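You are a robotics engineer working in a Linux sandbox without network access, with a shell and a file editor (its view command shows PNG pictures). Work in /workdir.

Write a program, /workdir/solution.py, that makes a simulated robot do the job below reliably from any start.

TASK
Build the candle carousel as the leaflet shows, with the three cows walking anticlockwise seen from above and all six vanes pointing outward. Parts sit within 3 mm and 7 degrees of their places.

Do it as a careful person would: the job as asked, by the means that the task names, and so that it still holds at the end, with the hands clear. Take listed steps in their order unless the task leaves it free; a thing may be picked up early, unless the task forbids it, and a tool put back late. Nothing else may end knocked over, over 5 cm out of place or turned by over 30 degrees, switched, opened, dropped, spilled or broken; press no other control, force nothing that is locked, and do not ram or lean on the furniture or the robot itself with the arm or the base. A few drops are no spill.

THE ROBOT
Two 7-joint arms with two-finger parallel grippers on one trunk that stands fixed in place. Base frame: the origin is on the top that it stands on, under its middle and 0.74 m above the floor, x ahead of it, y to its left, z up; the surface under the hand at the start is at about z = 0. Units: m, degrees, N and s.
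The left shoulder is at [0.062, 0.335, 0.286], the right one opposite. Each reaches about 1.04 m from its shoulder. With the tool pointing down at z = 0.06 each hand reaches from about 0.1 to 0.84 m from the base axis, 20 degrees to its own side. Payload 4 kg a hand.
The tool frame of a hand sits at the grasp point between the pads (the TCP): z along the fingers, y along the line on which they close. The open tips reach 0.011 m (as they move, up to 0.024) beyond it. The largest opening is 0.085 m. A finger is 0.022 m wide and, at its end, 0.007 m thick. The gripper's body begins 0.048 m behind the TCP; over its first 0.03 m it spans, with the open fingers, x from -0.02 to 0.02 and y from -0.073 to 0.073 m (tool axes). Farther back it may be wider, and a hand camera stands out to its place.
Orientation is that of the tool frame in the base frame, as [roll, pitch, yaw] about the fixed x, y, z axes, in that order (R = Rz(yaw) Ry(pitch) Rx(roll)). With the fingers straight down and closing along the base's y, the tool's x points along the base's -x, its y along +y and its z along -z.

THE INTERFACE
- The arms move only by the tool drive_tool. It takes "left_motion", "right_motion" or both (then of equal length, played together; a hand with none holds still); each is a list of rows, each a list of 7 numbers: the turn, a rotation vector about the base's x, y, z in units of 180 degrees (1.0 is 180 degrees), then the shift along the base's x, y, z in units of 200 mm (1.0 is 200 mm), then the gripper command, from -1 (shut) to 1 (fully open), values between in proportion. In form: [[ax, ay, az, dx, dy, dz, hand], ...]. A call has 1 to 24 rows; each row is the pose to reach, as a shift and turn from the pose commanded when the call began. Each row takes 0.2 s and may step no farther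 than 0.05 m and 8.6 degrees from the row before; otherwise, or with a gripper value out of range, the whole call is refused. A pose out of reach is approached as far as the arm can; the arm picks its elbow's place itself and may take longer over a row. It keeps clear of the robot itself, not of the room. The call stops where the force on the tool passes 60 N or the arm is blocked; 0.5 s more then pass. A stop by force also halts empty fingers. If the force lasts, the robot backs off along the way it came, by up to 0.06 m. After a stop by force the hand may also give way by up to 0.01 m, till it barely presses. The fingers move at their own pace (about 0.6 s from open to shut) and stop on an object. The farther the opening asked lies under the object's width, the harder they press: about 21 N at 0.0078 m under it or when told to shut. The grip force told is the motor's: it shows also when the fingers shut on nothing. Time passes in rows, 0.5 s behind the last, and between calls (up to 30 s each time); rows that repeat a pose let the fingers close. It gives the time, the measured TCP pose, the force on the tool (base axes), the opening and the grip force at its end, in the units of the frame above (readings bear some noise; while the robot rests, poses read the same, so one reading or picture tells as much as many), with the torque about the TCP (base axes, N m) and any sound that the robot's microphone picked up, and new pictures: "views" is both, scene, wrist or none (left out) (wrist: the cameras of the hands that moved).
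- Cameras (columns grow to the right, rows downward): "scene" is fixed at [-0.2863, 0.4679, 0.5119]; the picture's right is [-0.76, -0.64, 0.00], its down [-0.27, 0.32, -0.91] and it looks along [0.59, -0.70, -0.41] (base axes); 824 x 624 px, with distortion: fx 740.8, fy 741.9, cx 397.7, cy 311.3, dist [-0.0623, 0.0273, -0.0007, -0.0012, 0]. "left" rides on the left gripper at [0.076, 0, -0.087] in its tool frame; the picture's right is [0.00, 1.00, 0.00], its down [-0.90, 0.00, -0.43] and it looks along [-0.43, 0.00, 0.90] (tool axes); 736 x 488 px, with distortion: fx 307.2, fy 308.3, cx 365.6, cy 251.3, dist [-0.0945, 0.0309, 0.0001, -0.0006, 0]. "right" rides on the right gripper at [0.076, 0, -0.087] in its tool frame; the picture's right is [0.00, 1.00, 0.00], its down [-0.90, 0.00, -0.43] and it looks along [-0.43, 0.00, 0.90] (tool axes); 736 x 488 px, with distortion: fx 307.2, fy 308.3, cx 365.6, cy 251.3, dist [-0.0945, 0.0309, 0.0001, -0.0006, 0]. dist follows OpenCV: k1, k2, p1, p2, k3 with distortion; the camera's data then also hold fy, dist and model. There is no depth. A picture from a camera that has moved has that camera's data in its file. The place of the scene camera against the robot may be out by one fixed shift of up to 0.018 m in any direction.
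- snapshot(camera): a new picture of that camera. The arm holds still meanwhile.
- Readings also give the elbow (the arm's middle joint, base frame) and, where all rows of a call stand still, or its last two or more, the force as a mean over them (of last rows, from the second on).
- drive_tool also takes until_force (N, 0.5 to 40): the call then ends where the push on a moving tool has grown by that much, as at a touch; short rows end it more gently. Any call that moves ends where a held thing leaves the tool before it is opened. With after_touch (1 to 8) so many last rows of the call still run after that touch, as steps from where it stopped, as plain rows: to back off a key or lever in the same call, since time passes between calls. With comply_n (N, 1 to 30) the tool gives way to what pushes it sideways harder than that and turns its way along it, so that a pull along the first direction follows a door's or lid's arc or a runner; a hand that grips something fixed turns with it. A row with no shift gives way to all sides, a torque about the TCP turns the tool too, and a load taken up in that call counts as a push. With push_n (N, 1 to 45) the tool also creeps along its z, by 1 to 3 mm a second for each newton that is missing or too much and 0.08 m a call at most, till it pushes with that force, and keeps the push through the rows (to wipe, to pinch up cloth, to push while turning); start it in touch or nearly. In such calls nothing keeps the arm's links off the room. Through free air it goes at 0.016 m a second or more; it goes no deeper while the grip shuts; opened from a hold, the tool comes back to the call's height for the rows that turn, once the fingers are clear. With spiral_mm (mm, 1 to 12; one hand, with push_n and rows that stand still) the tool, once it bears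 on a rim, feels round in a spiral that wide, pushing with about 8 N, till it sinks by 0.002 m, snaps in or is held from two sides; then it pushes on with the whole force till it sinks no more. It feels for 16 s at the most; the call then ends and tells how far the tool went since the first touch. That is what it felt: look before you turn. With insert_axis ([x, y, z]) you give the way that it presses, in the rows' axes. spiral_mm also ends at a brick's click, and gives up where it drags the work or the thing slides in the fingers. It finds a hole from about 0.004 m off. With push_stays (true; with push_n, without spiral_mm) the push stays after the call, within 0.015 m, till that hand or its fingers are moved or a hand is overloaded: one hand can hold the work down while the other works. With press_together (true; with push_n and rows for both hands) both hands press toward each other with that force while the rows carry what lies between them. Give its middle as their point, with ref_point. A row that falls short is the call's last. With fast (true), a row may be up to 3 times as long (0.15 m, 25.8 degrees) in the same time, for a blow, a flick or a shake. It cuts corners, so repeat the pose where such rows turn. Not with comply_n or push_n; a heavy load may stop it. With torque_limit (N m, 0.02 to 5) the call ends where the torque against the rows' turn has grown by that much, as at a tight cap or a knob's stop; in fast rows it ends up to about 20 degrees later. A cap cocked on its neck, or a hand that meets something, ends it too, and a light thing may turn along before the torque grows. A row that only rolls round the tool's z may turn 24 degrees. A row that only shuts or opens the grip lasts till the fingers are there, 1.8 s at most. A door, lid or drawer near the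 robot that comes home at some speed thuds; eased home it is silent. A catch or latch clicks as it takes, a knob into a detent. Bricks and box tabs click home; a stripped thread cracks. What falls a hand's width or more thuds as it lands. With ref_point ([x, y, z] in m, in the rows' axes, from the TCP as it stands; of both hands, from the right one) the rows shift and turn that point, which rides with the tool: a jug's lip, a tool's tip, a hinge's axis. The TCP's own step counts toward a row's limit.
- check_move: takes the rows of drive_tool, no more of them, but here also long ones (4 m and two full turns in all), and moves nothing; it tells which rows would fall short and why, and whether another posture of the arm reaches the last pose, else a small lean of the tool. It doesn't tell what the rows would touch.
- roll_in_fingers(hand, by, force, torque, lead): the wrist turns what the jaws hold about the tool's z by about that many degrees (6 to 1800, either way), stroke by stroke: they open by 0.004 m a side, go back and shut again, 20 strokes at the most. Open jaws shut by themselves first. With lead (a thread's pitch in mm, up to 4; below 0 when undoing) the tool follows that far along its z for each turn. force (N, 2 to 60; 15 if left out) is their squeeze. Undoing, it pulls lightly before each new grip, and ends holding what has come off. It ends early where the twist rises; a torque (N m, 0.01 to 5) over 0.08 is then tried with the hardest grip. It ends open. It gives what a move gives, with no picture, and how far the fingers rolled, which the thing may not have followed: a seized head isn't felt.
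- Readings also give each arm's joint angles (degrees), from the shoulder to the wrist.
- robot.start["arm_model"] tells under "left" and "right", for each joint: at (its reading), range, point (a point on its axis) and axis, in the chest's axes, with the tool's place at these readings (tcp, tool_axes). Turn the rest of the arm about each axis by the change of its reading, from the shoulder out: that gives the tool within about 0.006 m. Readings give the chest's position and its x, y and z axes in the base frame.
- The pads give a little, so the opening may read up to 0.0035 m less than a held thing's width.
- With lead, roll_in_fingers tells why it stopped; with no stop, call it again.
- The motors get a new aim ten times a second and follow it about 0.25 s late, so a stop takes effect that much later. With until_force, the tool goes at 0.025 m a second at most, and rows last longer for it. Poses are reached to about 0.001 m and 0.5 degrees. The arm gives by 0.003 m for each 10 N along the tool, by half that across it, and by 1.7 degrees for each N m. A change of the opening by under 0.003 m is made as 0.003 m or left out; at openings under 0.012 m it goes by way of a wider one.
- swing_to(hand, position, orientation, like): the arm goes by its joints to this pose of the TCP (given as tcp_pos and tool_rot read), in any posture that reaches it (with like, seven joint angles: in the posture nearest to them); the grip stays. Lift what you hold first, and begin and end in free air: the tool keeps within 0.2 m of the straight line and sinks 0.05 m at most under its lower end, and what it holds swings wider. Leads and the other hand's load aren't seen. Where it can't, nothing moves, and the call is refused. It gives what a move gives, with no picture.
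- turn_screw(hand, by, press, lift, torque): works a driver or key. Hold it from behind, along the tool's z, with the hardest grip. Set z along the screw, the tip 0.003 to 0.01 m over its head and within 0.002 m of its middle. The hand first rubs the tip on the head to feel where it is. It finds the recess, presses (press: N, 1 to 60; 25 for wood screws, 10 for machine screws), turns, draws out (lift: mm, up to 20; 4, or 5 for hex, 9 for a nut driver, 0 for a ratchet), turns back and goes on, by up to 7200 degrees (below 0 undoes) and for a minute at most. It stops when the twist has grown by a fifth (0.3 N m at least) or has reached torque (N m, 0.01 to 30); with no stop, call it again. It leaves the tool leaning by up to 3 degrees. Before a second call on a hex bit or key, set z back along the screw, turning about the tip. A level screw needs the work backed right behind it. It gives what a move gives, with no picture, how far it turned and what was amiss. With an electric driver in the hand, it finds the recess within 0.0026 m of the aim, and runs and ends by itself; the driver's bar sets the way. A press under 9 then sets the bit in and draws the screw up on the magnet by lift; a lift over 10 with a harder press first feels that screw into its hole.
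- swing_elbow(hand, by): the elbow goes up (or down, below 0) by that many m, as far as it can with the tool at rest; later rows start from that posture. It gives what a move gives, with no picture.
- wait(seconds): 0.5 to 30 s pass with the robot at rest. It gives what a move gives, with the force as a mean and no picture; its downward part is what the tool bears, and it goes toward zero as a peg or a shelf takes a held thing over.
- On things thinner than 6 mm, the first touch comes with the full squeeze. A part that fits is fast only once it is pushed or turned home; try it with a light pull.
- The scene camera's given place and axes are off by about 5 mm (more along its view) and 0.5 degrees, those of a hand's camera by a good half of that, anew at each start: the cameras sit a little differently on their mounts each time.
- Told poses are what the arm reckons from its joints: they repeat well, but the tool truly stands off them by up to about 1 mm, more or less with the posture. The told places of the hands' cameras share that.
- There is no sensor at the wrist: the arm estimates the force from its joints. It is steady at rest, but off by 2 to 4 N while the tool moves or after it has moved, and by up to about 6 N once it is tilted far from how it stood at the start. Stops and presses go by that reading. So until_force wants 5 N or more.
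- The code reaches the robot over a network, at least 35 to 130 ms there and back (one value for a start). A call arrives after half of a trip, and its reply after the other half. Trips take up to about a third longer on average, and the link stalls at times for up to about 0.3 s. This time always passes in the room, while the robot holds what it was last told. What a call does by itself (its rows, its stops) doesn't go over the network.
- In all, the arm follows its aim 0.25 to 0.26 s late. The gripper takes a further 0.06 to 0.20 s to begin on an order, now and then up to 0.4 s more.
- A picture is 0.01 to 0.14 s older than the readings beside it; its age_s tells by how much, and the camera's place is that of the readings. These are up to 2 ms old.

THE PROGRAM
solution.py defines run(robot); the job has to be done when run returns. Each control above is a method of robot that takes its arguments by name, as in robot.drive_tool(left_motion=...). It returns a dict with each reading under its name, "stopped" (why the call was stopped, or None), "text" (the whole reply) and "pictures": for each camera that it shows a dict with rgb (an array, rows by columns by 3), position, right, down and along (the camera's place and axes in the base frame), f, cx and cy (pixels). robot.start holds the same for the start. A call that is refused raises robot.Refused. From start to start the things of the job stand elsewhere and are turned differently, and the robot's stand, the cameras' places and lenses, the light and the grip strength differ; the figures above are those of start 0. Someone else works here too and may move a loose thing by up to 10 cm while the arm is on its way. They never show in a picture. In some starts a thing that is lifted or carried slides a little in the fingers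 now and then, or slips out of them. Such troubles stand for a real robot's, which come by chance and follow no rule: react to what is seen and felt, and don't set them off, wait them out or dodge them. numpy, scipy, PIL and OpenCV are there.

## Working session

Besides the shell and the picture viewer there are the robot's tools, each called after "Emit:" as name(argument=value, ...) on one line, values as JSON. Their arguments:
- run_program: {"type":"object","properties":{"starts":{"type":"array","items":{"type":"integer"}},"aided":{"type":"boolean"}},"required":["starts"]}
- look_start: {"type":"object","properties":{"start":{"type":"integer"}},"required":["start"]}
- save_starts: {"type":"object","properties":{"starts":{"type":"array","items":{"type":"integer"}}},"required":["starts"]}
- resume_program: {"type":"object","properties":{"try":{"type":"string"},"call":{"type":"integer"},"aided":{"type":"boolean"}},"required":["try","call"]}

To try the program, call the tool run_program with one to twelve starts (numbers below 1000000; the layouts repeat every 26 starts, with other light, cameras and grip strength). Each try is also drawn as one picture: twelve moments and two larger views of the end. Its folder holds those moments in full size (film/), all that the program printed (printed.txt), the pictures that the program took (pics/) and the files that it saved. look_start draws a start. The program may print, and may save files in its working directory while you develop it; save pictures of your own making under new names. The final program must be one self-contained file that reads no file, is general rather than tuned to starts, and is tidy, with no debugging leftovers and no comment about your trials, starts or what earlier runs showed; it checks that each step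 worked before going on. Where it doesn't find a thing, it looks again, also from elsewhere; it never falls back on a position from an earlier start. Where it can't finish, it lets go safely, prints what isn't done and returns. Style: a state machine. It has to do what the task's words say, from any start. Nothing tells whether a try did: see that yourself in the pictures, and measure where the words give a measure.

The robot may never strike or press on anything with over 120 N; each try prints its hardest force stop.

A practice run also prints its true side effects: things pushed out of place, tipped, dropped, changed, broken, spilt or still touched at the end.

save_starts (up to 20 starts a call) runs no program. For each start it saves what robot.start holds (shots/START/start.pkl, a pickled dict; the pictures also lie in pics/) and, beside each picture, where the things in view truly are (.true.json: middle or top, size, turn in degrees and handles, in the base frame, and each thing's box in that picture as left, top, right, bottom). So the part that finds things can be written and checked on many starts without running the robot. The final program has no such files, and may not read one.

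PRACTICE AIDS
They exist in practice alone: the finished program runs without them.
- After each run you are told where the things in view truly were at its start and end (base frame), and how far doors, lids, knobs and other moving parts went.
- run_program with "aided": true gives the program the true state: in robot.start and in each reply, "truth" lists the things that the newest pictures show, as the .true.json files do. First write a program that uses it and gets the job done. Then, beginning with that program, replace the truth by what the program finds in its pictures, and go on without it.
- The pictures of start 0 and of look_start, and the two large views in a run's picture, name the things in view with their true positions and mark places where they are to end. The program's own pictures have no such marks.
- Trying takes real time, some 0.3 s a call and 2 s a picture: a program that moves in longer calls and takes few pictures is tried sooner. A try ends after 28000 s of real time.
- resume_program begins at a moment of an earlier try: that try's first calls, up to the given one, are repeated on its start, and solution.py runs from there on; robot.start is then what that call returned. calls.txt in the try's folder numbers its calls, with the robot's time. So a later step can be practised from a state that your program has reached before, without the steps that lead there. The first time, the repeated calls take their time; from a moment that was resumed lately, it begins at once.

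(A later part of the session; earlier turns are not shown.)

```bash
cd /workdir && cat src/h_arm.py; cat src/j_grasps.py
```

```text
# ------------------------------------------------------------------ one arm

class Trouble(Exception):
    """A step did not go as planned."""


SWIVELS = np.arange(-75, 76, 15)
JOINT_COST = np.array([1.0, 1.0, 0.7, 0.7, 0.4, 0.5, 0.25])
LONGEST_SWING = np.radians([50, 45, 60, 55, 90, 80, 130])


class Arm:
    """Postures, routes and moves of one arm, kept clear of the solids it is given."""

    def __init__(self, link, side):
        self.link, self.side = link, side
        start = link.reading
        chest = pose(np.array(start["chest axes"]).T, start["chest position"])
        self.kin = Kinematics(start["arm_model"][side], chest)
        p, axes = self.kin.points, self.kin.axes
        self.column = rod(p[0] * [1, 1, 0], p[1], 0.055) + rod(p[1] - 0.01 * Z, p[1], 0.075)
        self.columns = self.column + self.column.at(shift(-2 * p[0, 1] * Y))
        self.limbs = join([rod(p[1] + 0.05 * Z, p[3], 0.056),
                           rod(p[3] - 0.028 * axes[3], p[3] + 0.028 * axes[3], 0.056),
                           rod(p[3], p[5], 0.049),
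                           rod(p[5] - 0.025 * axes[5], p[5] + 0.025 * axes[5], 0.046),
                           rod(p[5], p[5] + 0.07 * Z, 0.052)])
        self.limb_links = [1, 2, 3, 4, 5]
        self.aim = self.tool
        self.opening = OPEN
        self.load = Solids()

    def read(self, name):
        return np.array(self.link.reading[f"{self.side}_{name}"], float)

    @property
    def tool(self):
        return pose(Rotation.from_euler("xyz", self.read("tool_rot"), degrees=True).as_matrix(), self.read("tcp_pos"))

    @property
    def joints(self):
        return np.radians(self.read("joint angles"))

    @property
    def width(self):
        return round(float(self.read("gripper_width")), 4)

    def hand(self, widest=OPEN):
        return hand_solids(min(max(self.width, self.opening), widest)) + self.load

    def moved(self):
        """Called after each move."""

    def solids(self, q=None, hand=None, margin=0.0):
        """The whole arm in a posture, as an obstacle for the other one."""
        links, tools = self.kin.forward((self.joints if q is None else q)[None])
        limbs = Solids(links[0, self.limb_links] @ self.limbs.poses, self.limbs.halves, self.limbs.radii)
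        return (self.column + limbs).grown(margin) + (self.hand() if hand is None else hand).at(tools[0])

    def limb_gaps(self, q, world, cap=0.05):
        """Clearance of the links from the world, and of the hand from the shoulders."""
        links, tools = self.kin.forward(q)
        gaps = gaps_of(links[:, self.limb_links] @ self.limbs.poses, self.limbs, world, cap)
        gaps = np.minimum(gaps, clearance(PALM, tools, self.columns, cap))
        upper_arm = np.linalg.inv(links[:, 1]) @ tools
        return np.minimum(gaps, clearance(PALM, upper_arm, self.limbs.only([0]), cap))

    def postures(self, target, world, near=None):
        """Postures that reach a pose with the links clear, and their costs, the best first."""
        q = self.kin.guesses(target, SWIVELS)
        q = q[self.kin.room(q) > 0.08]
        if len(q):
            q, reached = self.kin.solve(target, q, 3)
            q = q[reached & (self.kin.room(q) > 0.12)]
        if not len(q):
            return q, np.zeros(0)
        gaps = self.limb_gaps(q, world)
        elbow = self.kin.shoulder[2] + self.kin.upper * np.cos(q[:, 1])
        cost = (0.25 * np.abs(q - (self.joints if near is None else near)) @ JOINT_COST
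                + 30 * (0.05 - gaps) + 4 * np.maximum(0.45 - self.kin.room(q), 0)
                + 4 * np.maximum(0.58 - elbow, 0) + 3 * np.maximum(0.35 - np.abs(q[:, 5]), 0)
                + 3 * np.maximum(0.4 - q[:, 3], 0) + 0.6 * (q[:, 1] < 0))
        order = [i for i in np.argsort(cost) if gaps[i] > 0.015]
        return q[order], cost[order]

    def follow(self, q, targets, world):
        """The posture after straight moves through these poses, or None if a limit or solid is in the way."""
        here, trace = self.kin.tool_at(q), [q]
        for target in targets:
            distance, angle = difference(here, target)
            count = math.ceil(max(distance / 0.04, angle / 12, 1e-3))
            for k in range(1, count + 1):
                q, reached = self.kin.solve(between(here, target, k / count), q[None], 3)
                q = q[0]
                if not reached[0] or self.kin.room(q) < 0.07:
                    return None
                trace.append(q)
            here = target
        return q if self.limb_gaps(np.array(trace), world).min() > 0.012 else None

    def gaps_along(self, q, world, hand):
        """How much room a posture leaves; the links are thicker than they need be, so theirs counts for more."""
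        tools = self.kin.forward(q)[1]
        return np.minimum(self.limb_gaps(q, world, 0.02) + 0.01, clearance(hand, tools, world + self.column, 0.03))

    def route(self, goal, world, opening=OPEN, seed=0):
        """Postures to pass on a free way to the goal posture, with the fingers no wider than so, or None."""
        start, hand, random = self.joints, self.hand(opening), np.random.default_rng(seed)
        ends = np.array([start, goal])
        end_gaps = self.gaps_along(ends, world, hand)
        if end_gaps[1] < 0:
            return None
        end_gaps = np.minimum(end_gaps, 0.02) - np.clip(end_gaps / 2, MM, 4 * MM)

        def free(a, b):
            q = np.linspace(a, b, int(np.abs(b - a).max() / 0.035) + 2)
            away = np.abs(q[:, None] - ends).max(2)
            wanted = np.minimum(0.025, (end_gaps + 0.05 * away).min(1))
            return all((self.gaps_along(q[k::4], world, hand) > wanted[k::4]).all() for k in (2, 0, 1, 3) if k < len(q))

        if free(start, goal):
            return [goal]
        trees = [[(start, None)], [(goal, None)]]
        for tree in trees:
            root = tree[0][0]
            tool = self.kin.tool_at(root)
            for way, step in itertools.product((unit(self.kin.shoulder * [0, 1, 0] - tool[:3, 3] + 0.4 * Z), -tool[:3, 2], Z), (0.05, 0.11, 0.2)):
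                q, reached = self.kin.solve(shift(step * way) @ tool, root[None], 6)
                node = min(tree, key=lambda n: np.abs(n[0] - q[0]) @ JOINT_COST)
                if reached[0] and self.kin.room(q[0]) > 0.05 and free(node[0], q[0]):
                    tree.append((q[0], node))
        pairs = sorted(itertools.product(*trees), key=lambda pair: self.length(self.joined(*pair)))
        meeting = next((pair for pair in pairs[1:] if free(pair[0][0], pair[1][0])), None)
        for attempt in range(0 if meeting else 900):
            grow, other = trees[attempt % 2], trees[1 - attempt % 2]
            wish = start + random.random() * (goal - start) + random.normal(0, min(0.25 + attempt / 500, 0.9), 7)
            wish = np.clip(wish, *(self.kin.limits + [0.1, -0.1]).T)
            node = min(grow, key=lambda n: np.abs(n[0] - wish) @ JOINT_COST)
            step = node[0] + (wish - node[0]) * min(1, 0.6 / np.abs(wish - node[0]).max())
            if free(node[0], step):
                grow.append((step, node))
                near = min(other, key=lambda n: np.abs(n[0] - step) @ JOINT_COST)
                if free(step, near[0]):
                    meeting = (near, grow[-1]) if attempt % 2 else (grow[-1], near)
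                    break
        return meeting and self.shortened(self.shortened(self.joined(*meeting)[::-1], free)[::-1], free)[1:]

    @staticmethod
    def joined(first, second):
        """The postures from the root of one tree by way of two nodes to the root of the other."""
        def branch(node):
            return [node[0]] + (branch(node[1]) if node[1] else [])
        return branch(first)[::-1] + branch(second)

    @staticmethod
    def length(path):
        return norm(np.diff(path, axis=0) * JOINT_COST).sum()

    @staticmethod
    def shortened(path, free):
        """The path with its corners cut."""
        path = [q for a, b in zip(path, path[1:]) for q in np.linspace(a, b, 3, endpoint=False)] + path[-1:]
        kept, i = path[:1], 0
        while i < len(path) - 1:
            i = next(j for j in range(len(path) - 1, i, -1) if j <= i - i % 3 + 3 or free(path[i], path[j]))
            kept.append(path[i])
        return kept

    def swing(self, q):
        """Go straight in joint space, in pieces so short that the arm has no call to seek a way of its own."""
        tools = self.kin.forward(np.linspace(self.joints, q, 9))[1][:, :3, 3]
        short = ((np.abs(q - self.joints) < LONGEST_SWING).all() and norm(tools - np.linspace(tools[0], tools[-1], 9)).max() < 0.1
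                 and tools[:, 2].min() > min(tools[0, 2], tools[-1, 2]) - 0.025)
        target = self.kin.tool_at(q)
        if short:
            try:
                self.link.call("swing_to", hand=self.side, position=target[:3, 3].tolist(), like=np.degrees(q).tolist(),
                               orientation=Rotation.from_matrix(target[:3, :3]).as_euler("xyz", degrees=True).tolist())
            except Trouble:
                short = np.abs(q - self.joints).max() < 0.2
                if short:
                    self.slide(target)
        if not short:
            self.swing((self.joints + q) / 2)
            return self.swing(q)
        elbows = apply(self.kin.forward(q[None])[0][0, 2], self.kin.points[3]), self.read("elbow")
        astray = self.link.reading["stopped"] or difference(self.tool, target)[0] > 0.01 or math.dist(*elbows) > 0.04
        self.aim = self.tool if astray else target
        self.moved()
        if astray:
            raise Trouble(f"the {self.side} arm did not get where it was sent")

    def travel(self, goal, world):
        path = next(filter(None, (self.route(goal, world, seed=seed) for seed in range(4))), None)
        if path is None:
            raise Trouble(f"the {self.side} arm has no free way")
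        for q in path:
            self.swing(q)

    def drive(self, targets, **options):
        """One call that passes these poses, one to a row; tells why it stopped, if it did."""
        grip = 2 * self.opening / OPEN - 1
        rows = [[*(rotation_vector(t @ inverse(self.aim)) / np.pi).tolist(),
                 *((t[:3, 3] - self.aim[:3, 3]) / 0.2).tolist(), grip] for t in targets]
        stopped = self.link.call("drive_tool", **{self.side + "_motion": rows}, **options)["stopped"]
        self.aim = targets[-1]
        self.moved()
        if stopped or difference(self.tool, self.aim)[0] > 0.004:
            self.aim = self.tool
        return stopped

    def slide(self, target, pace=0.025, **options):
        """Move the tool straight to a pose, so many metres to a row."""
        start = self.aim
        distance, angle = difference(start, target)
        count = math.ceil(max(distance / pace, angle / 6, 1e-3))
        rows = [between(start, target, k / count) for k in range(1, count + 1)]
        for i in range(0, count, 24):
            stopped = self.drive(rows[i:i + 24], **options)
            if stopped:
                return stopped
        return None

    def set_fingers(self, opening):
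        self.opening = float(np.clip(opening, 0, OPEN))
        self.drive([self.aim] * 2)


class Link:
    """The robot's interface, with the newest readings kept."""

    def __init__(self, robot):
        self.robot, self.reading = robot, dict(robot.start)

    def call(self, name, **arguments):
        try:
            reply = getattr(self.robot, name)(**arguments)
        except self.robot.Refused as refusal:
            raise Trouble(f"{name} was refused: {refusal}") from None
        self.reading.update(reply)
        return reply


# ------------------------------------------------------------------ ways to hold a part

STAND_OFF = 0.05
ROUND = range(0, 360, 15)


def patch(x, y, z):
    """Points spread over a face or line; each coordinate is a number or a range in millimetres."""
    spans = [np.linspace(*span, 5) if np.ndim(span) else [span] for span in (x, y, z)]
    return MM * np.array(list(itertools.product(*spans)), float)


def pinch(one, other, closing, back, pitches=ROUND, turns=(0,), final=False, cost=0.0, depths=(-2, 0.5, 3, 6, 10), sides=(-9, -5, 0, 5, 9)):
    """Grasps in which the pads close along an axis on two faces. The hand stands toward back, pitched about
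    that axis; the point between the faces lies so many millimetres deep and aside on the pads."""
    middle, width = (one.mean(0) + other.mean(0)) / 2, round(abs((one.mean(0) - other.mean(0)) @ closing), 4)
    tip, grasps = tip_reach(width), []
    for pitch, sign, depth, side in itertools.product(pitches, (1, -1), depths, sides):
        z = -apply(turn(closing, pitch), back)
        tool = frame(z, sign * np.cross(closing, z), middle) @ shift((side * MM, 0, depth * MM - tip))
        held = min(np.minimum(tip - seen[:, 2], 0.011 - np.abs(seen[:, 0])).max() for seen in (apply(inverse(tool), face) for face in (one, other)))
        if held > 2.4 * MM:
            grasps += [(turn(Z, degrees) @ tool, width, cost + np.interp(held / MM, (2.4, 4.5, 7), (2, 0.5, 0)) + 0.03 * abs(side), final) for degrees in turns]
    return grasps


def across(axis, half, x, y, z):
    """Two faces that lie so far to either side of a patch."""
    return patch(x, y, z) + half * MM * axis, patch(x, y, z) - half * MM * axis, axis


def root_edges(degrees):
    """The two long edges of a vane's root that the pads meet when they close at this roll, and the direction of the hand."""
    closing = apply(turn(X, degrees), Y)
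    corner = np.sign(closing) * [0, 4.8, 6.2]
    return *(patch((1, 19), sign * corner[1], 6.2 + sign * corner[2]) for sign in (1, -1)), closing, np.cross(X, closing)


HALF, SLOPES = range(0, 180, 15), (-135, -120, -90, -60, -45, 45, 60, 90, 120, 135)
FAMILIES = {
    PLATTER: [pinch(*across(Y, 4, 0, 0, (106, 130)), Z, [0], HALF, True, 0, [18], [0]),
              pinch(*across(Y, 4, 0, 0, (90, 120)), Z, [-60, -40, -20, 20, 40, 60], HALF[::2], True, 0.5, [5, 12], [0]),
              pinch(*across(Y, 4, 0, 0, (40, 60)), Z, [-90, -60, 60, 90], HALF[::2], False, 1, [8], [0])],
    COW: [pinch(patch(23.4, (-4, 4), 22.7), patch(-18.7, (-4, 4), (19, 24)), X, Z, final=True),
          pinch(*across(Y, 6, (-14, 6), 0, (15, 25)), Z, final=True, cost=0.2, depths=(3, 8, 12), sides=(-5, 0, 5)),
          pinch(patch(14.2, (-5, 5), 1.4), patch(-20.8, (-5, 5), 1.4), X, Z, cost=0.6, sides=(-7, 0, 7)),
          pinch(*across(Y, 6.9, (-14, 8), 0, 1.4), -Z, range(-60, 61, 15), cost=0.8, depths=(3, 6), sides=[0]),
          pinch(patch((-5, 5), (-2, 2), 28), patch((-5, 5), (-2, 2), -9), Z, Y, cost=0.8, depths=(3, 6), sides=[0])],
    PILLAR: [pinch(*across(Y, 9, 0, 0, (98, 112)), Z, range(-20, 21, 10), HALF, True, 0, [10], [0]),
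             pinch(*across(Y, 7, 0, 0, (45, 70)), Z, SLOPES, HALF[::2], True, 0.5, (0.5, 4, 8), (-5, 0, 5))],
    CANDLE: [pinch(*across(Y, 7, 0, 0, (28, 48)), Z, range(-30, 31, 15), HALF, True, 0, [12], [0]),
             pinch(*across(Y, 7, 0, 0, (22, 46)), Z, SLOPES, HALF[::2], True, 0.5, (0.5, 4, 8), (-5, 0, 5))],
    CROSSBAR: [pinch(*across(Y, 12, (x - 9, x + 9), 0, (2, 10)), Z, final=True, cost=abs(x) / 60, depths=(0.5, 3.5), sides=[0])
               for x in (-40, -20, 0, 20, 40)]
    + [pinch(*across(Z, 6, (x - 9, x + 9), (-9, 9), 6), Y, cost=1, depths=(-2, 6), sides=[0]) for x in (-30, 30)],
    HUB: [pinch(*across(X, 27, 0, (-9, 9), (3, 22)), Z, turns=(0, 60, 120), final=True, depths=(-2, 2, 7), sides=(-5, 0, 5)),
          pinch(*across(Z, 12.5, (-20, 20), (-20, 20), 12.5), X, ROUND[::2], cost=1, depths=(-10, 0), sides=[0])],
    VANE: [pinch(*across(Y, 4.8, (-3, 15.5), 0, (1.5, 11)), Z, final=True, depths=(0.5, 3, 5), sides=(-6, -3, 0, 3, 6)),
           pinch(apply(BLADE, patch(71.8, (-9, 9), 0)), patch(-4.9, (-3.5, 3.5), (2, 11)), X, Z, cost=0.3),
           pinch(patch((-2, 2), (-2, 2), 12.4), patch((-2, 2), (-2, 2), -8.6), Z, Y, cost=0.6, depths=(2, 4), sides=(-5, 0, 5)),
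           pinch(*across(Z, 6.2, (8, 24), (-4, 4), 6.2), Y, cost=0.6, depths=(0.5, 3), sides=(-2, 0)),
           pinch(*across(X, 3, 0, (-2, 2), (-7.5, -2)), Z, cost=2.2, depths=(0.5, 3), sides=(-8, -4, 0, 4, 8)),
           pinch(*(apply(BLADE, patch((46, 64), (-12, 12), z)) for z in (1, -1)), BLADE[:3, 2], BLADE[:3, 1],
                 cost=0.8, depths=(-6, 0, 6), sides=[0]),
           pinch(*across(Y, 4.8, (16, 32), 0, (1, 5)), -Z, range(-45, 46, 15), cost=1, depths=(1, 2.5), sides=(-4, 0, 4))]
    + [pinch(*root_edges(roll), [side + pitch for side in (0, 180) for pitch in range(-45, 46, 15)],
             cost=1.2 if roll == 52 else 1.8, depths=(3, 5, 7), sides=(-8, -4, 0, 4, 8)) for roll in (18, 35, 52, 72, 110, 128, 155)]}


class Grasps:
    """Ways to hold a part: tool poses in its frame, the widths held and opened to, and which can build it in."""

    def __init__(self, *columns):
        self.columns = self.tools, self.widths, self.openings, self.costs, self.final = [np.asarray(column) for column in columns]

    def __getitem__(self, chosen):
        return Grasps(*(column[np.atleast_1d(chosen)] for column in self.columns))

    def __len__(self):
        return len(self.costs)

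    def __add__(self, other):
        return Grasps(*map(np.concatenate, zip(self.columns, other.columns)))

    def best(self, costs, each, most=1000):
        """The indices of the cheapest grasps, with only so many from each direction."""
        ways = np.column_stack([self.tools[:, :3, 1:3].reshape(-1, 6).round(2), 10 * self.widths]) + 0.0
        ways, counts, chosen = np.unique(ways, axis=0, return_inverse=True)[1].ravel(), collections.Counter(), []
        for i in np.argsort(costs, kind="stable")[:np.isfinite(costs).sum()]:
            counts[ways[i]] += 1
            if counts[ways[i]] <= each:
                chosen.append(i)
        return np.array(chosen[:most], int)

    def gaps(self, place, world, openings, steps):
        """The least gap of the hand to the world, at these steps along the tool."""
        gaps = np.full(len(self), 0.012)
        for opening, step in itertools.product(np.unique(openings), steps):
            which = np.flatnonzero((openings == opening) & (gaps > -0.002))
            gaps[which] = np.minimum(gaps[which], clearance(hand_solids(opening), place @ self.tools[which] @ shift(step * Z), world, 0.012))
        return gaps

    def room(self, place, world):
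        """The least gap of the hand while it comes, shuts and lifts, or the other way round."""
        return np.min([self.gaps(place, world, self.openings, [0, -0.02, -STAND_OFF]), self.gaps(place, world, self.widths, [0]),
                       self.gaps(shift(0.025 * Z) @ place, world, self.widths, [0])], 0)

    def strain(self, place, world, most_lean=70):
        """What speaks against holding a part so at a place: nearness to other things, and lean."""
        lean = np.degrees(np.arccos(np.clip(-(place @ self.tools)[:, 2, 2], -1, 1)))
        strain, good = np.full(len(self), np.inf), lean < most_lean
        gaps = self[good].room(place, world)
        strain[good] = np.where(gaps > 0.8 * MM, 0.002 / np.maximum(gaps, 0.5 * MM) + (lean[good] / 50) ** 2, np.inf)
        return strain

    def building(self, kind, place, world):
        """The strain of building a part in at a place, and more as far as it is hidden there from the hand's camera."""
        strain, marks = self.strain(place, world, 55), apply(shift(0.012 * Z) @ place, kind.shape.patches[0][::6])
        hiding = Hulls.around(world.only(norm(world.poses[:, :3, 3] - place[:3, 3]) < 0.16))
        for i in np.flatnonzero(np.isfinite(strain)):
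            strain[i] += 3 * hiding.hide(marks, apply(shift(0.012 * Z) @ place @ self.tools[i], CAMERA[:3, 3]), MM).mean()
        return strain

    def passing(self, takers):
        """What speaks against passing the part from each of these grasps to each of the takers."""
        strain = np.full((len(self), len(takers)), np.inf)
        for i, (tool, opening) in enumerate(zip(self.tools, self.openings)):
            apart = np.degrees(np.arccos(np.clip(takers.tools[:, :3, 2] @ tool[:3, 2], -1, 1)))
            good = np.flatnonzero(apart > 65)
            giver = join([hand_solids(self.widths[i]), hand_solids(opening), finger_solids(opening).at(shift(-0.02 * Z))]).at(tool)
            gaps = np.minimum(takers[good].gaps(np.eye(4), giver, takers.openings[good], [0, -0.02, -STAND_OFF]),
                              takers[good].gaps(np.eye(4), giver, takers.widths[good], [0]))
            strain[i, good] = np.where(gaps > 3 * MM, 0.008 / np.maximum(gaps, MM) + ((apart[good] - 100) / 80) ** 2, np.inf)
        return strain


@functools.cache
def grasps_of(kind):
    grasps = Grasps(*zip(*[(tool, width, min(width + 2 * spare, OPEN), cost + extra, final)
                           for family in FAMILIES[kind] for tool, width, cost, final in family
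                           for spare, extra in ((0.007, 0), (0.003, 0.5), (0.002, 1.2))[:2 + (kind is VANE)] if not extra or width < 0.075]))
    return grasps[(grasps.gaps(np.eye(4), kind.solids, grasps.widths + 3.7 * MM, [0]) > MM)
                  & (grasps.gaps(np.eye(4), kind.solids, grasps.openings, [0.003, -0.015, -0.03]) > MM)]
```

```bash
cd /workdir && sed -n 326,372p runs/020_start108/log.txt | cut -c1-210; echo; sed -n 314,335p runs/018_start56/log.txt | cut -c1-210; echo; grep -n "vane.* at \[ *2[0-9.]* *-4" runs/017_start30/log.txt | cut -c1-220; ls -d runs/021*; grep -n -A22 DRAG runs/021*/log.txt | cut -c1-200 | head -60; grep -c DRAG runs/0{17,18,19,20,21}*/log.txt | grep -v ":0"
```

```text
[1172 2051s 2675r]    fine 2 vane (0.0 0.0 0.3 / 0.0 0.1 -0.1) s0.80/c0.00 parent (-0.1 -0.0 0.1 / -0.1 -0.1 -0.1) s0.82 | off (0.1 0.7 12.9 / 0.4 0.3 0.3)
[1175 2052s 2678r]    fine 2 vane (-0.0 0.1 -0.1 / -0.1 -0.0 -0.0) s0.80/c0.00 parent (0.1 0.1 0.0 / -0.0 -0.0 0.1) s0.80 | off (-0.1 -0.4 12.1 / 0.3 0.2 0.1) s0.78/c0.67
[1189 2064s 2694r]   ENTER vane 0 [0. 0. 0.] IN (0.4 0.7 -0.3 / 0.1 -0.3 0.1)
[1189 2064s 2694r] SQUARE_UP 
[1189 2064s 2694r] RELEASE 
[1193 2066s 2699r]   measure 2 vane (0.7 -0.1 0.4 / 0.6 5.7 0.5) s0.86/c0.71 parent (-0.2 0.2 -0.1 / 0.3 2.1 1.0) s0.83 | off (0.4 0.2 0.9 / 0.4 3.4 -0.4)
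[1193 2066s 2699r] CHOOSE 
[1193 2066s 2715r] DRAG left vane at [ 213.04 -443.61    7.34] way [-38.3   32.14   0.  ] cost 11.36 z[-0.22 -0.22 -0.95]
[1200 2095s 2731r]   sight vane (-0.2 1.1 -1.8 / -0.9 -2.0 -2.3) s0.89/c0.97 s0.62/c0.83 s0.50/c0.68
[1210 2110s 2742r]   sight vane (48.1 -18.5 1.6 / -29.6 -9.8 -10.3) s0.44/c0.65 s0.58/c0.92 s0.74/c0.93
[1210 2110s 2742r] CHOOSE 
[1210 2110s 2744r] PICK left vane at [ 213.32 -437.93   20.67] up[ 0.1  -0.97  0.24] cost 9.93 w77 o85 z[ 0.    0.71 -0.71] x[0.   0.71 0.71] tip[33.45  4.24  4.11]
[1210 2110s 2746r]   REFUSED swing_to {'hand': 'left', 'position': [0.2697022600855745, -0.2938512703200026, 0.18568373980308905], 'like': [78.80865314280838, 50.14597692166347, 32.43221698925721, 57.8626968461
[1211 2114s 2746r] TROUBLE the left arm did not get where it was sent
[1211 2114s 2746r] RECOVER 
[1213 2118s 2748r] SURVEY 
[1269 2245s 2839r] CHOOSE 
[1269 2245s 2841r] PICK left vane at [ 212.11 -438.06   15.41] up[ 0.14 -0.96  0.24] cost 10.86 w77 o85 z[ 0.    0.71 -0.71] x[0.   0.71 0.71] tip[33.45 -1.41  2.69]
[1274 2272s 2853r]   sight vane (-1.1 2.3 -1.2 / 1.0 0.4 2.0) s0.70/c0.92 s0.66/c0.84 s0.56/c0.93
[1278 2279s 2857r] EXAMINE 
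[1279 2279s 2858r]   measure 1 vane (-0.3 1.0 -1.8 / 5.3 -0.9 0.5) s0.83/c0.91
[1279 2279s 2862r] PASS_ON cost 8.74 w2 o16 z[0.5  0.76 0.41] x[ 0.87 -0.44 -0.23] tip[52.   -4.59  7.76]
[1286 2296s 2876r]   measure 2 vane (-0.1 -0.9 -0.4 / -4.9 2.3 0.4) s0.83/c0.88
[1289 2299s 2880r]   measure 2 vane (0.0 -0.4 0.5 / -0.5 0.4 0.1) s0.82/c0.89
[1293 2305s 2885r] EXAMINE 
[1294 2305s 2886r]   measure 1 vane (-0.0 0.8 0.2 / -0.1 0.6 -1.1) s0.66/c0.25
[1294 2305s 2892r] PASS_ON cost 5.13 w10 o16 z[ 0.  0. -1.] x[1. 0. 0.] tip[9.25 0.   3.25]
[1302 2325s 2908r]   measure 2 vane (0.1 -0.5 -0.4 / 1.1 -0.5 0.7) s0.85/c0.71
[1305 2328s 2912r]   measure 2 vane (-0.1 0.6 0.6 / -0.3 0.5 -0.1) s0.81/c0.73
[1309 2335s 2917r] EXAMINE 
[1310 2335s 2918r]   measure 1 vane (0.0 -0.2 -1.1 / -0.7 -0.5 0.1) s0.71/c0.43
[1310 2335s 2918r] CARRY seat 14 cost 1.31 w10 o16 z[-0.01  0.01 -1.  ] x[ 1.   -0.   -0.01] tip[9.16 0.26 4.33]
[1321 2361s 2941r]   measure 2 vane (0.9 -0.3 -1.1 / 1.0 0.8 0.6) s0.80/c0.49 parent (-0.1 0.6 -0.3 / -0.2 -0.0 0.1) s0.83 | off (3.2 0.2 37.6 / 1.0 0.8 0.1)
[1322 2364s 2943r] INSERT 
[1324 2364s 2945r]   measure 2 vane (-0.4 -0.3 0.3 / 0.0 0.1 0.1) s0.78/c0.42 parent (-0.1 0.2 -0.4 / 0.0 0.3 -0.1) s0.81 | off (0.2 -0.7 16.8 / 0.5 0.2 0.4)
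[1327 2366s 2948r]    fine 2 vane (0.3 0.0 -0.5 / 0.0 -0.1 -0.0) s0.78/c0.00 parent (-0.1 -0.2 -0.1 / 0.1 -0.0 0.1) s0.82 | off (0.0 0.6 12.9 / 0.1 -0.1 -0.2)
[1330 2367s 2951r]    fine 2 vane (0.0 0.1 0.1 / -0.1 -0.0 0.0) s0.79/c0.00 parent (-0.1 0.1 0.1 / -0.1 0.1 -0.1) s0.85 | off (0.1 0.0 12.3 / -0.0 0.0 -0.1)
[1344 2378s 2966r]   ENTER vane 0 [0. 0. 0.] IN (0.2 0.4 -0.9 / -0.3 0.0 -0.1)
[1344 2378s 2966r] SQUARE_UP 
[1344 2378s 2966r] RELEASE 
[1348 2382s 2975r]   measure 2 vane (0.4 -0.7 0.9 / 0.2 5.7 1.3) s0.84/c0.53 parent (0.4 0.4 -0.1 / 1.6 -1.5 1.0) s0.86 | off (0.3 -0.5 0.8 / -0.6 3.6 0.2)
[1348 2382s 2975r] CHOOSE 
[1348 2382s 2975r] SURVEY 
[1400 2498s 3053r] CHOOSE 
[1400 2498s 3053r] FINISH 
[1402 2520s 3062r] END 16

[1130 1862s 3889r]   measure 2 vane (1.2 1.1 1.8 / -0.9 3.7 0.6) s0.84/c0.51 parent (-0.1 -0.0 0.3 / 0.5 -0.5 0.7) s0.91 | off (0.2 0.3 0.8 / -0.3 3.2 -0.2)
[1130 1862s 3889r] CHOOSE 
[1130 1862s 3937r] DRAG left vane at [ 212.98 -446.37    3.84] way [ 4.34 24.62  0.  ] cost 13.91 z[-0.22 -0.22 -0.95]
[1137 1903s 3956r]   sight vane (-3.2 -1.2 4.5 / 0.3 2.0 0.7) s0.89/c0.94 s0.69/c0.83 s0.58/c0.62
[1146 1914s 3963r]   sight vane (6.5 -14.7 -17.7 / -28.9 -6.1 -12.2) s0.80/c0.94 s0.65/c0.68 s0.56/c0.80
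[1146 1914s 3963r] CHOOSE 
[1146 1914s 3966r] PICK left vane at [ 212.17 -439.25    9.91] up[ 0.09 -0.96  0.26] cost 10.79 w77 o85 z[ 0.    0.71 -0.71] x[0.   0.71 0.71] tip[33.45 -3.18  4.46]
[1149 1923s 3972r]   sight vane (0.8 -0.4 -0.1 / -0.5 0.9 0.5) s0.87/c0.93 s0.70/c0.79 s0.58/c0.94
[1153 1930s 3975r] EXAMINE 
[1154 1930s 3976r]   measure 1 vane (0.4 -0.3 -0.1 / -0.1 0.0 -0.0) s0.80/c0.82
[1154 1930s 3982r] PASS_ON cost 8.68 w2 o16 z[0.5  0.76 0.41] x[ 0.87 -0.44 -0.23] tip[52.   -4.59  7.76]
[1163 1951s 4001r]   measure 2 vane (-0.3 0.1 -0.5 / 0.8 -1.0 -0.2) s0.84/c0.88
[1166 1955s 4007r]   measure 2 vane (0.8 -0.1 -0.0 / 0.7 -0.4 -0.0) s0.84/c0.86
[1170 1962s 4012r] EXAMINE 
[1171 1962s 4013r]   measure 1 vane (0.3 1.2 0.7 / -0.8 0.6 -1.4) s0.73/c0.26
[1171 1962s 4019r] PASS_ON cost 4.97 w10 o16 z[ 0.  0. -1.] x[1. 0. 0.] tip[9.25 0.   3.25]
[1179 1982s 4037r]   measure 2 vane (-0.6 -0.5 0.0 / 1.4 -0.2 0.9) s0.83/c0.60
[1182 1985s 4042r]   measure 2 vane (-1.1 0.5 -0.1 / 0.1 0.0 -0.1) s0.82/c0.68
[1186 1992s 4048r] EXAMINE 
[1187 1992s 4049r]   measure 1 vane (0.2 -0.3 -0.7 / -1.0 -0.5 0.2) s0.73/c0.43
[1187 1992s 4049r] CARRY seat 12 cost 1.27 w10 o16 z[-0.01  0.02 -1.  ] x[ 1.   -0.   -0.01] tip[9.23 0.48 3.93]
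[1197 2017s 4075r]   measure 2 vane (-0.1 0.4 0.6 / 0.2 0.2 0.0) s0.82/c0.65 parent (0.3 -0.2 0.1 / 0.0 0.1 0.1) s0.88 | off (1.0 1.2 39.1 / 0.2 0.3 -0.1)

runs/021_start125
2:[77 194s 153r] DRAG left vane at [ 361.55 -154.95    8.97] way [-19.15 -16.07   0.  ] cost 4.11 z[ 0.  0. -1.]
3-[81 203s 164r]   sight vane (0.3 -0.1 -1.0 / 0.2 -0.8 -0.5) s0.88/c0.97 s0.64/c0.88 s0.65/c0.87
4-[96 219s 179r]   sight vane (-10.6 8.5 -1.2 / 0.6 2.3 -5.0) s0.80/c0.92 s0.54/c0.84 s0.54/c0.85
5:[96 219s 179r] DRAG left vane at [ 348.54 -160.82   13.58] way [19.15 16.07 -0.  ] cost 0.49 z[-0.  0. -1.]
6-[98 225s 186r]   sight vane (-2.1 -2.2 3.0 / -1.0 -0.6 -0.0) s0.83/c0.93 s0.76/c0.91 s0.73/c0.90
7-[111 239s 200r]   sight vane (3.5 1.0 0.3 / -0.5 -0.4 0.5) s0.80/c0.92 s0.74/c0.90 s0.72/c0.90
8:[111 239s 202r] DRAG left vane at [ 365.01 -146.78    9.66] way [-12.5  -21.65   0.  ] cost 4.00 z[-0.  0. -1.]
9-[112 239s 205r]   sight vane (-0.1 0.1 0.1 / 0.2 0.2 -0.0) s0.78/c0.93 s0.73/c0.92 s0.69/c0.90
10-[125 256s 219r]   sight vane (-0.6 -0.4 0.1 / -0.2 -0.1 0.3) s0.81/c0.92 s0.78/c0.90 s0.78/c0.90
11:[125 256s 219r] DRAG left vane at [ 354.25 -166.05    9.57] way [12.5  21.65 -0.  ] cost 0.43 z[-0.  0. -1.]
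12-[126 256s 222r]   sight vane (0.0 0.0 -0.1 / 0.2 -0.1 0.1) s0.80/c0.92 s0.75/c0.91 s0.72/c0.89
13-[134 266s 230r]   STOPPED drive_tool stopped in row 5 (left hand): the force on the tool changed by as much as was asked; the commanded pose now lies on the row's line, as far along as the tool got
14-[136 268s 233r]   sight vane (2.1 -1.5 -0.0 / -0.7 0.0 -0.2) s0.82/c0.91 s0.84/c0.91 s0.74/c0.86
15-[136 268s 233r] END 0
runs/017_start27/log.txt:3
runs/017_start37/log.txt:1
runs/017_start42/log.txt:1
runs/018_start56/log.txt:1
runs/019_start86/log.txt:1
runs/019_start87/log.txt:1
runs/019_start94/log.txt:1
runs/020_start108/log.txt:1
runs/020_start119/log.txt:1
runs/020_start122/log.txt:3
runs/020_start125/log.txt:6
runs/021_start125/log.txt:4
```

```bash
cd /workdir && cat src/i_scene.py | sed -n 1,400p | grep -n "def \|^class " ; sed -n '/def room/,/def solids/p' src/i_scene.py; sed -n '/^PALM/,/^def clearance/p' src/b_solids.py | head -60; grep -n "PALM =" -A14 src/*.py | head -60
```

```text
5:class Seat:
9:    def __init__(self, kind, parent, offset, depth, corner):
27:def same_places(kind):
35:class Scene:
36:    def __init__(self):
39:    def of(self, kind):
42:    def others(self, *without):
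45:    def loose(self):
48:    def open_seats(self):
52:    def parent(self, seat):
55:    def goal(self, seat):
58:    def mouths(self, seat):
64:    def sits(self, part, seat):
72:    def spun(self, rotor):
77:    def riders(self, thing, kinds=PARTS):
81:    def laden(self, rotor):
88:    def carousel(self, last_kind=VANE):
97:    def carry_along(self, thing, old_place, *without):
104:    def on_site(self):
109:    def lying_on(self, part):
114:    def room(self):
120:    def solids(self, *without):
123:    def find_room(self, views):
135:    def missing(self):
138:    def still_there(self, thing, views):
155:    def follow_carousel(self, views):
167:    def take_stock(self, views):
192:    def find(self, kind, views):
    def room(self):
        """What stands round the work top: the robot's trunk, the walls, and the bounds of what has been seen."""
        back = min([thing.place[0, 3] for thing in self.of(LEAFLET)] + [0.51]) + 0.165
        return join([TRUNK, block((-1, self.wall - 0.2, 0), (1, self.wall, 2)), block((back, -1, 0), (1, 1, 2)),
                     block((-1, 0.66, 0), (1, 1, 2)), block((-1, -1, 0), (-0.32, 1, 2)), block((-1, -1, 1.05), (1, 1, 2))])

    def solids(self, *without):
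PALM = join([rod((0, 0, -0.108), (0, 0, -0.27), 0.043),
             block((-0.02, -0.036, -0.1), (0.02, 0.036, -0.066), 0.003),
             block((-0.047, -0.018, -0.124), (-0.03, 0.018, -0.082), 0.002),
             block((-0.013, -0.013, -0.027), (0.013, 0.013, 0.0), 0.002).at(CAMERA),
             rod((0.03, 0, -0.124), (0.075, 0, -0.102), 0.008),
             block((0.03, -0.036, -0.158), (0.062, 0.036, -0.152), 0.011)])


@functools.lru_cache(256)
def hand_solids(opening):
    return finger_solids(opening) + PALM


TABLE = block((-1, -2, -0.2), (2, 2, 0))
TRUNK = join([disc(0.052, 0, 0.085, 8), block((-0.125, -0.027, 0.08), (0.078, 0.027, 0.118)),
              rod((0, 0, 0.1), (-0.2, 0, 0.72), 0.028), rod((-0.2, 0, 0.72), (-0.1, 0, 0.86), 0.08)])
src/b_solids.py:120:PALM = join([rod((0, 0, -0.108), (0, 0, -0.27), 0.043),
src/b_solids.py-121-             block((-0.02, -0.036, -0.1), (0.02, 0.036, -0.066), 0.003),
src/b_solids.py-122-             block((-0.047, -0.018, -0.124), (-0.03, 0.018, -0.082), 0.002),
src/b_solids.py-123-             block((-0.013, -0.013, -0.027), (0.013, 0.013, 0.0), 0.002).at(CAMERA),
src/b_solids.py-124-             rod((0.03, 0, -0.124), (0.075, 0, -0.102), 0.008),
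src/b_solids.py-125-             block((0.03, -0.036, -0.158), (0.062, 0.036, -0.152), 0.011)])
src/b_solids.py-126-
src/b_solids.py-127-
src/b_solids.py-128-@functools.lru_cache(256)
src/b_solids.py-129-def hand_solids(opening):
src/b_solids.py-130-    return finger_solids(opening) + PALM
src/b_solids.py-131-
src/b_solids.py-132-
src/b_solids.py-133-TABLE = block((-1, -2, -0.2), (2, 2, 0))
src/b_solids.py-134-TRUNK = join([disc(0.052, 0, 0.085, 8), block((-0.125, -0.027, 0.08), (0.078, 0.027, 0.118)),
```

```bash
cd /workdir && grep -n "^def clearance" -A16 src/b_solids.py && grep -n "VANE = \|^BLADE\|def vane" -A7 src/c_shapes.py | head -50 && cat tmp/x_run.py; ls tmp/x_*.py; cat tmp/x_drag.py 2>/dev/null
```

```text
88:def clearance(solids, places, world, cap=0.02):
89-    """The least gap between the world and the solids at each of these places, up to cap."""
90-    places = np.reshape(places, (-1, 4, 4))
91-    return gaps_of(places[:, None] @ solids.poses, solids, world, cap)
92-
93-
94-OPEN = 0.085
95-CAMERA = shift((0.076, 0, -0.087)) @ turn(Y, -25.55) @ turn(Z, 90)
96-
97-
98-def tip_reach(opening):
99-    """How far the finger tips stand beyond the TCP; they swing on links as they open."""
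100-    return math.sqrt(0.0575 ** 2 - (opening / 2 - 0.0057) ** 2) - 0.033
101-
102-
103-def pad_solids(opening):
104-    h, tip = opening / 2, tip_reach(opening)
DEV_TROUBLES=12;STEPLOG=False
tmp/x_drag.py
tmp/x_run.py
tmp/x_skew.py
tmp/x_skip.py
DEV_TROUBLES=3;STEPLOG=False
_drag=Builder.drag;_count=[0]
def drag(self):
    _,hand,part,tool,posture,way=self.plan;before=part.middle;_d=hand.drive
    def d(t,**o):
        r=_d(t,**o)
        if 'push_n' in o: print('  push',hand.tool[:3,3]*1e3,hand.read('wrist_force'),r,self.link.reading['text'][:200])
        return r
    hand.drive=d
    try: _drag(self)
    finally: del hand.drive
    print('DRAG',part.kind.name,'way',way*1e3,'moved',(part.middle-before)*1e3,'up',part.place[2,:3]);_count[0]+=1
    if _count[0]>=4: return None
    self.plan=self.planner.drag(part) if _count[0]%2==0 else back(self,part,-way)
    return self.drag if self.plan else None
def back(b,part,way):
    b.planner.ways_out=lambda p:[(0,way)]
    try: return b.planner.drag(part)
    finally: del b.planner.ways_out
Builder.drag=drag
```

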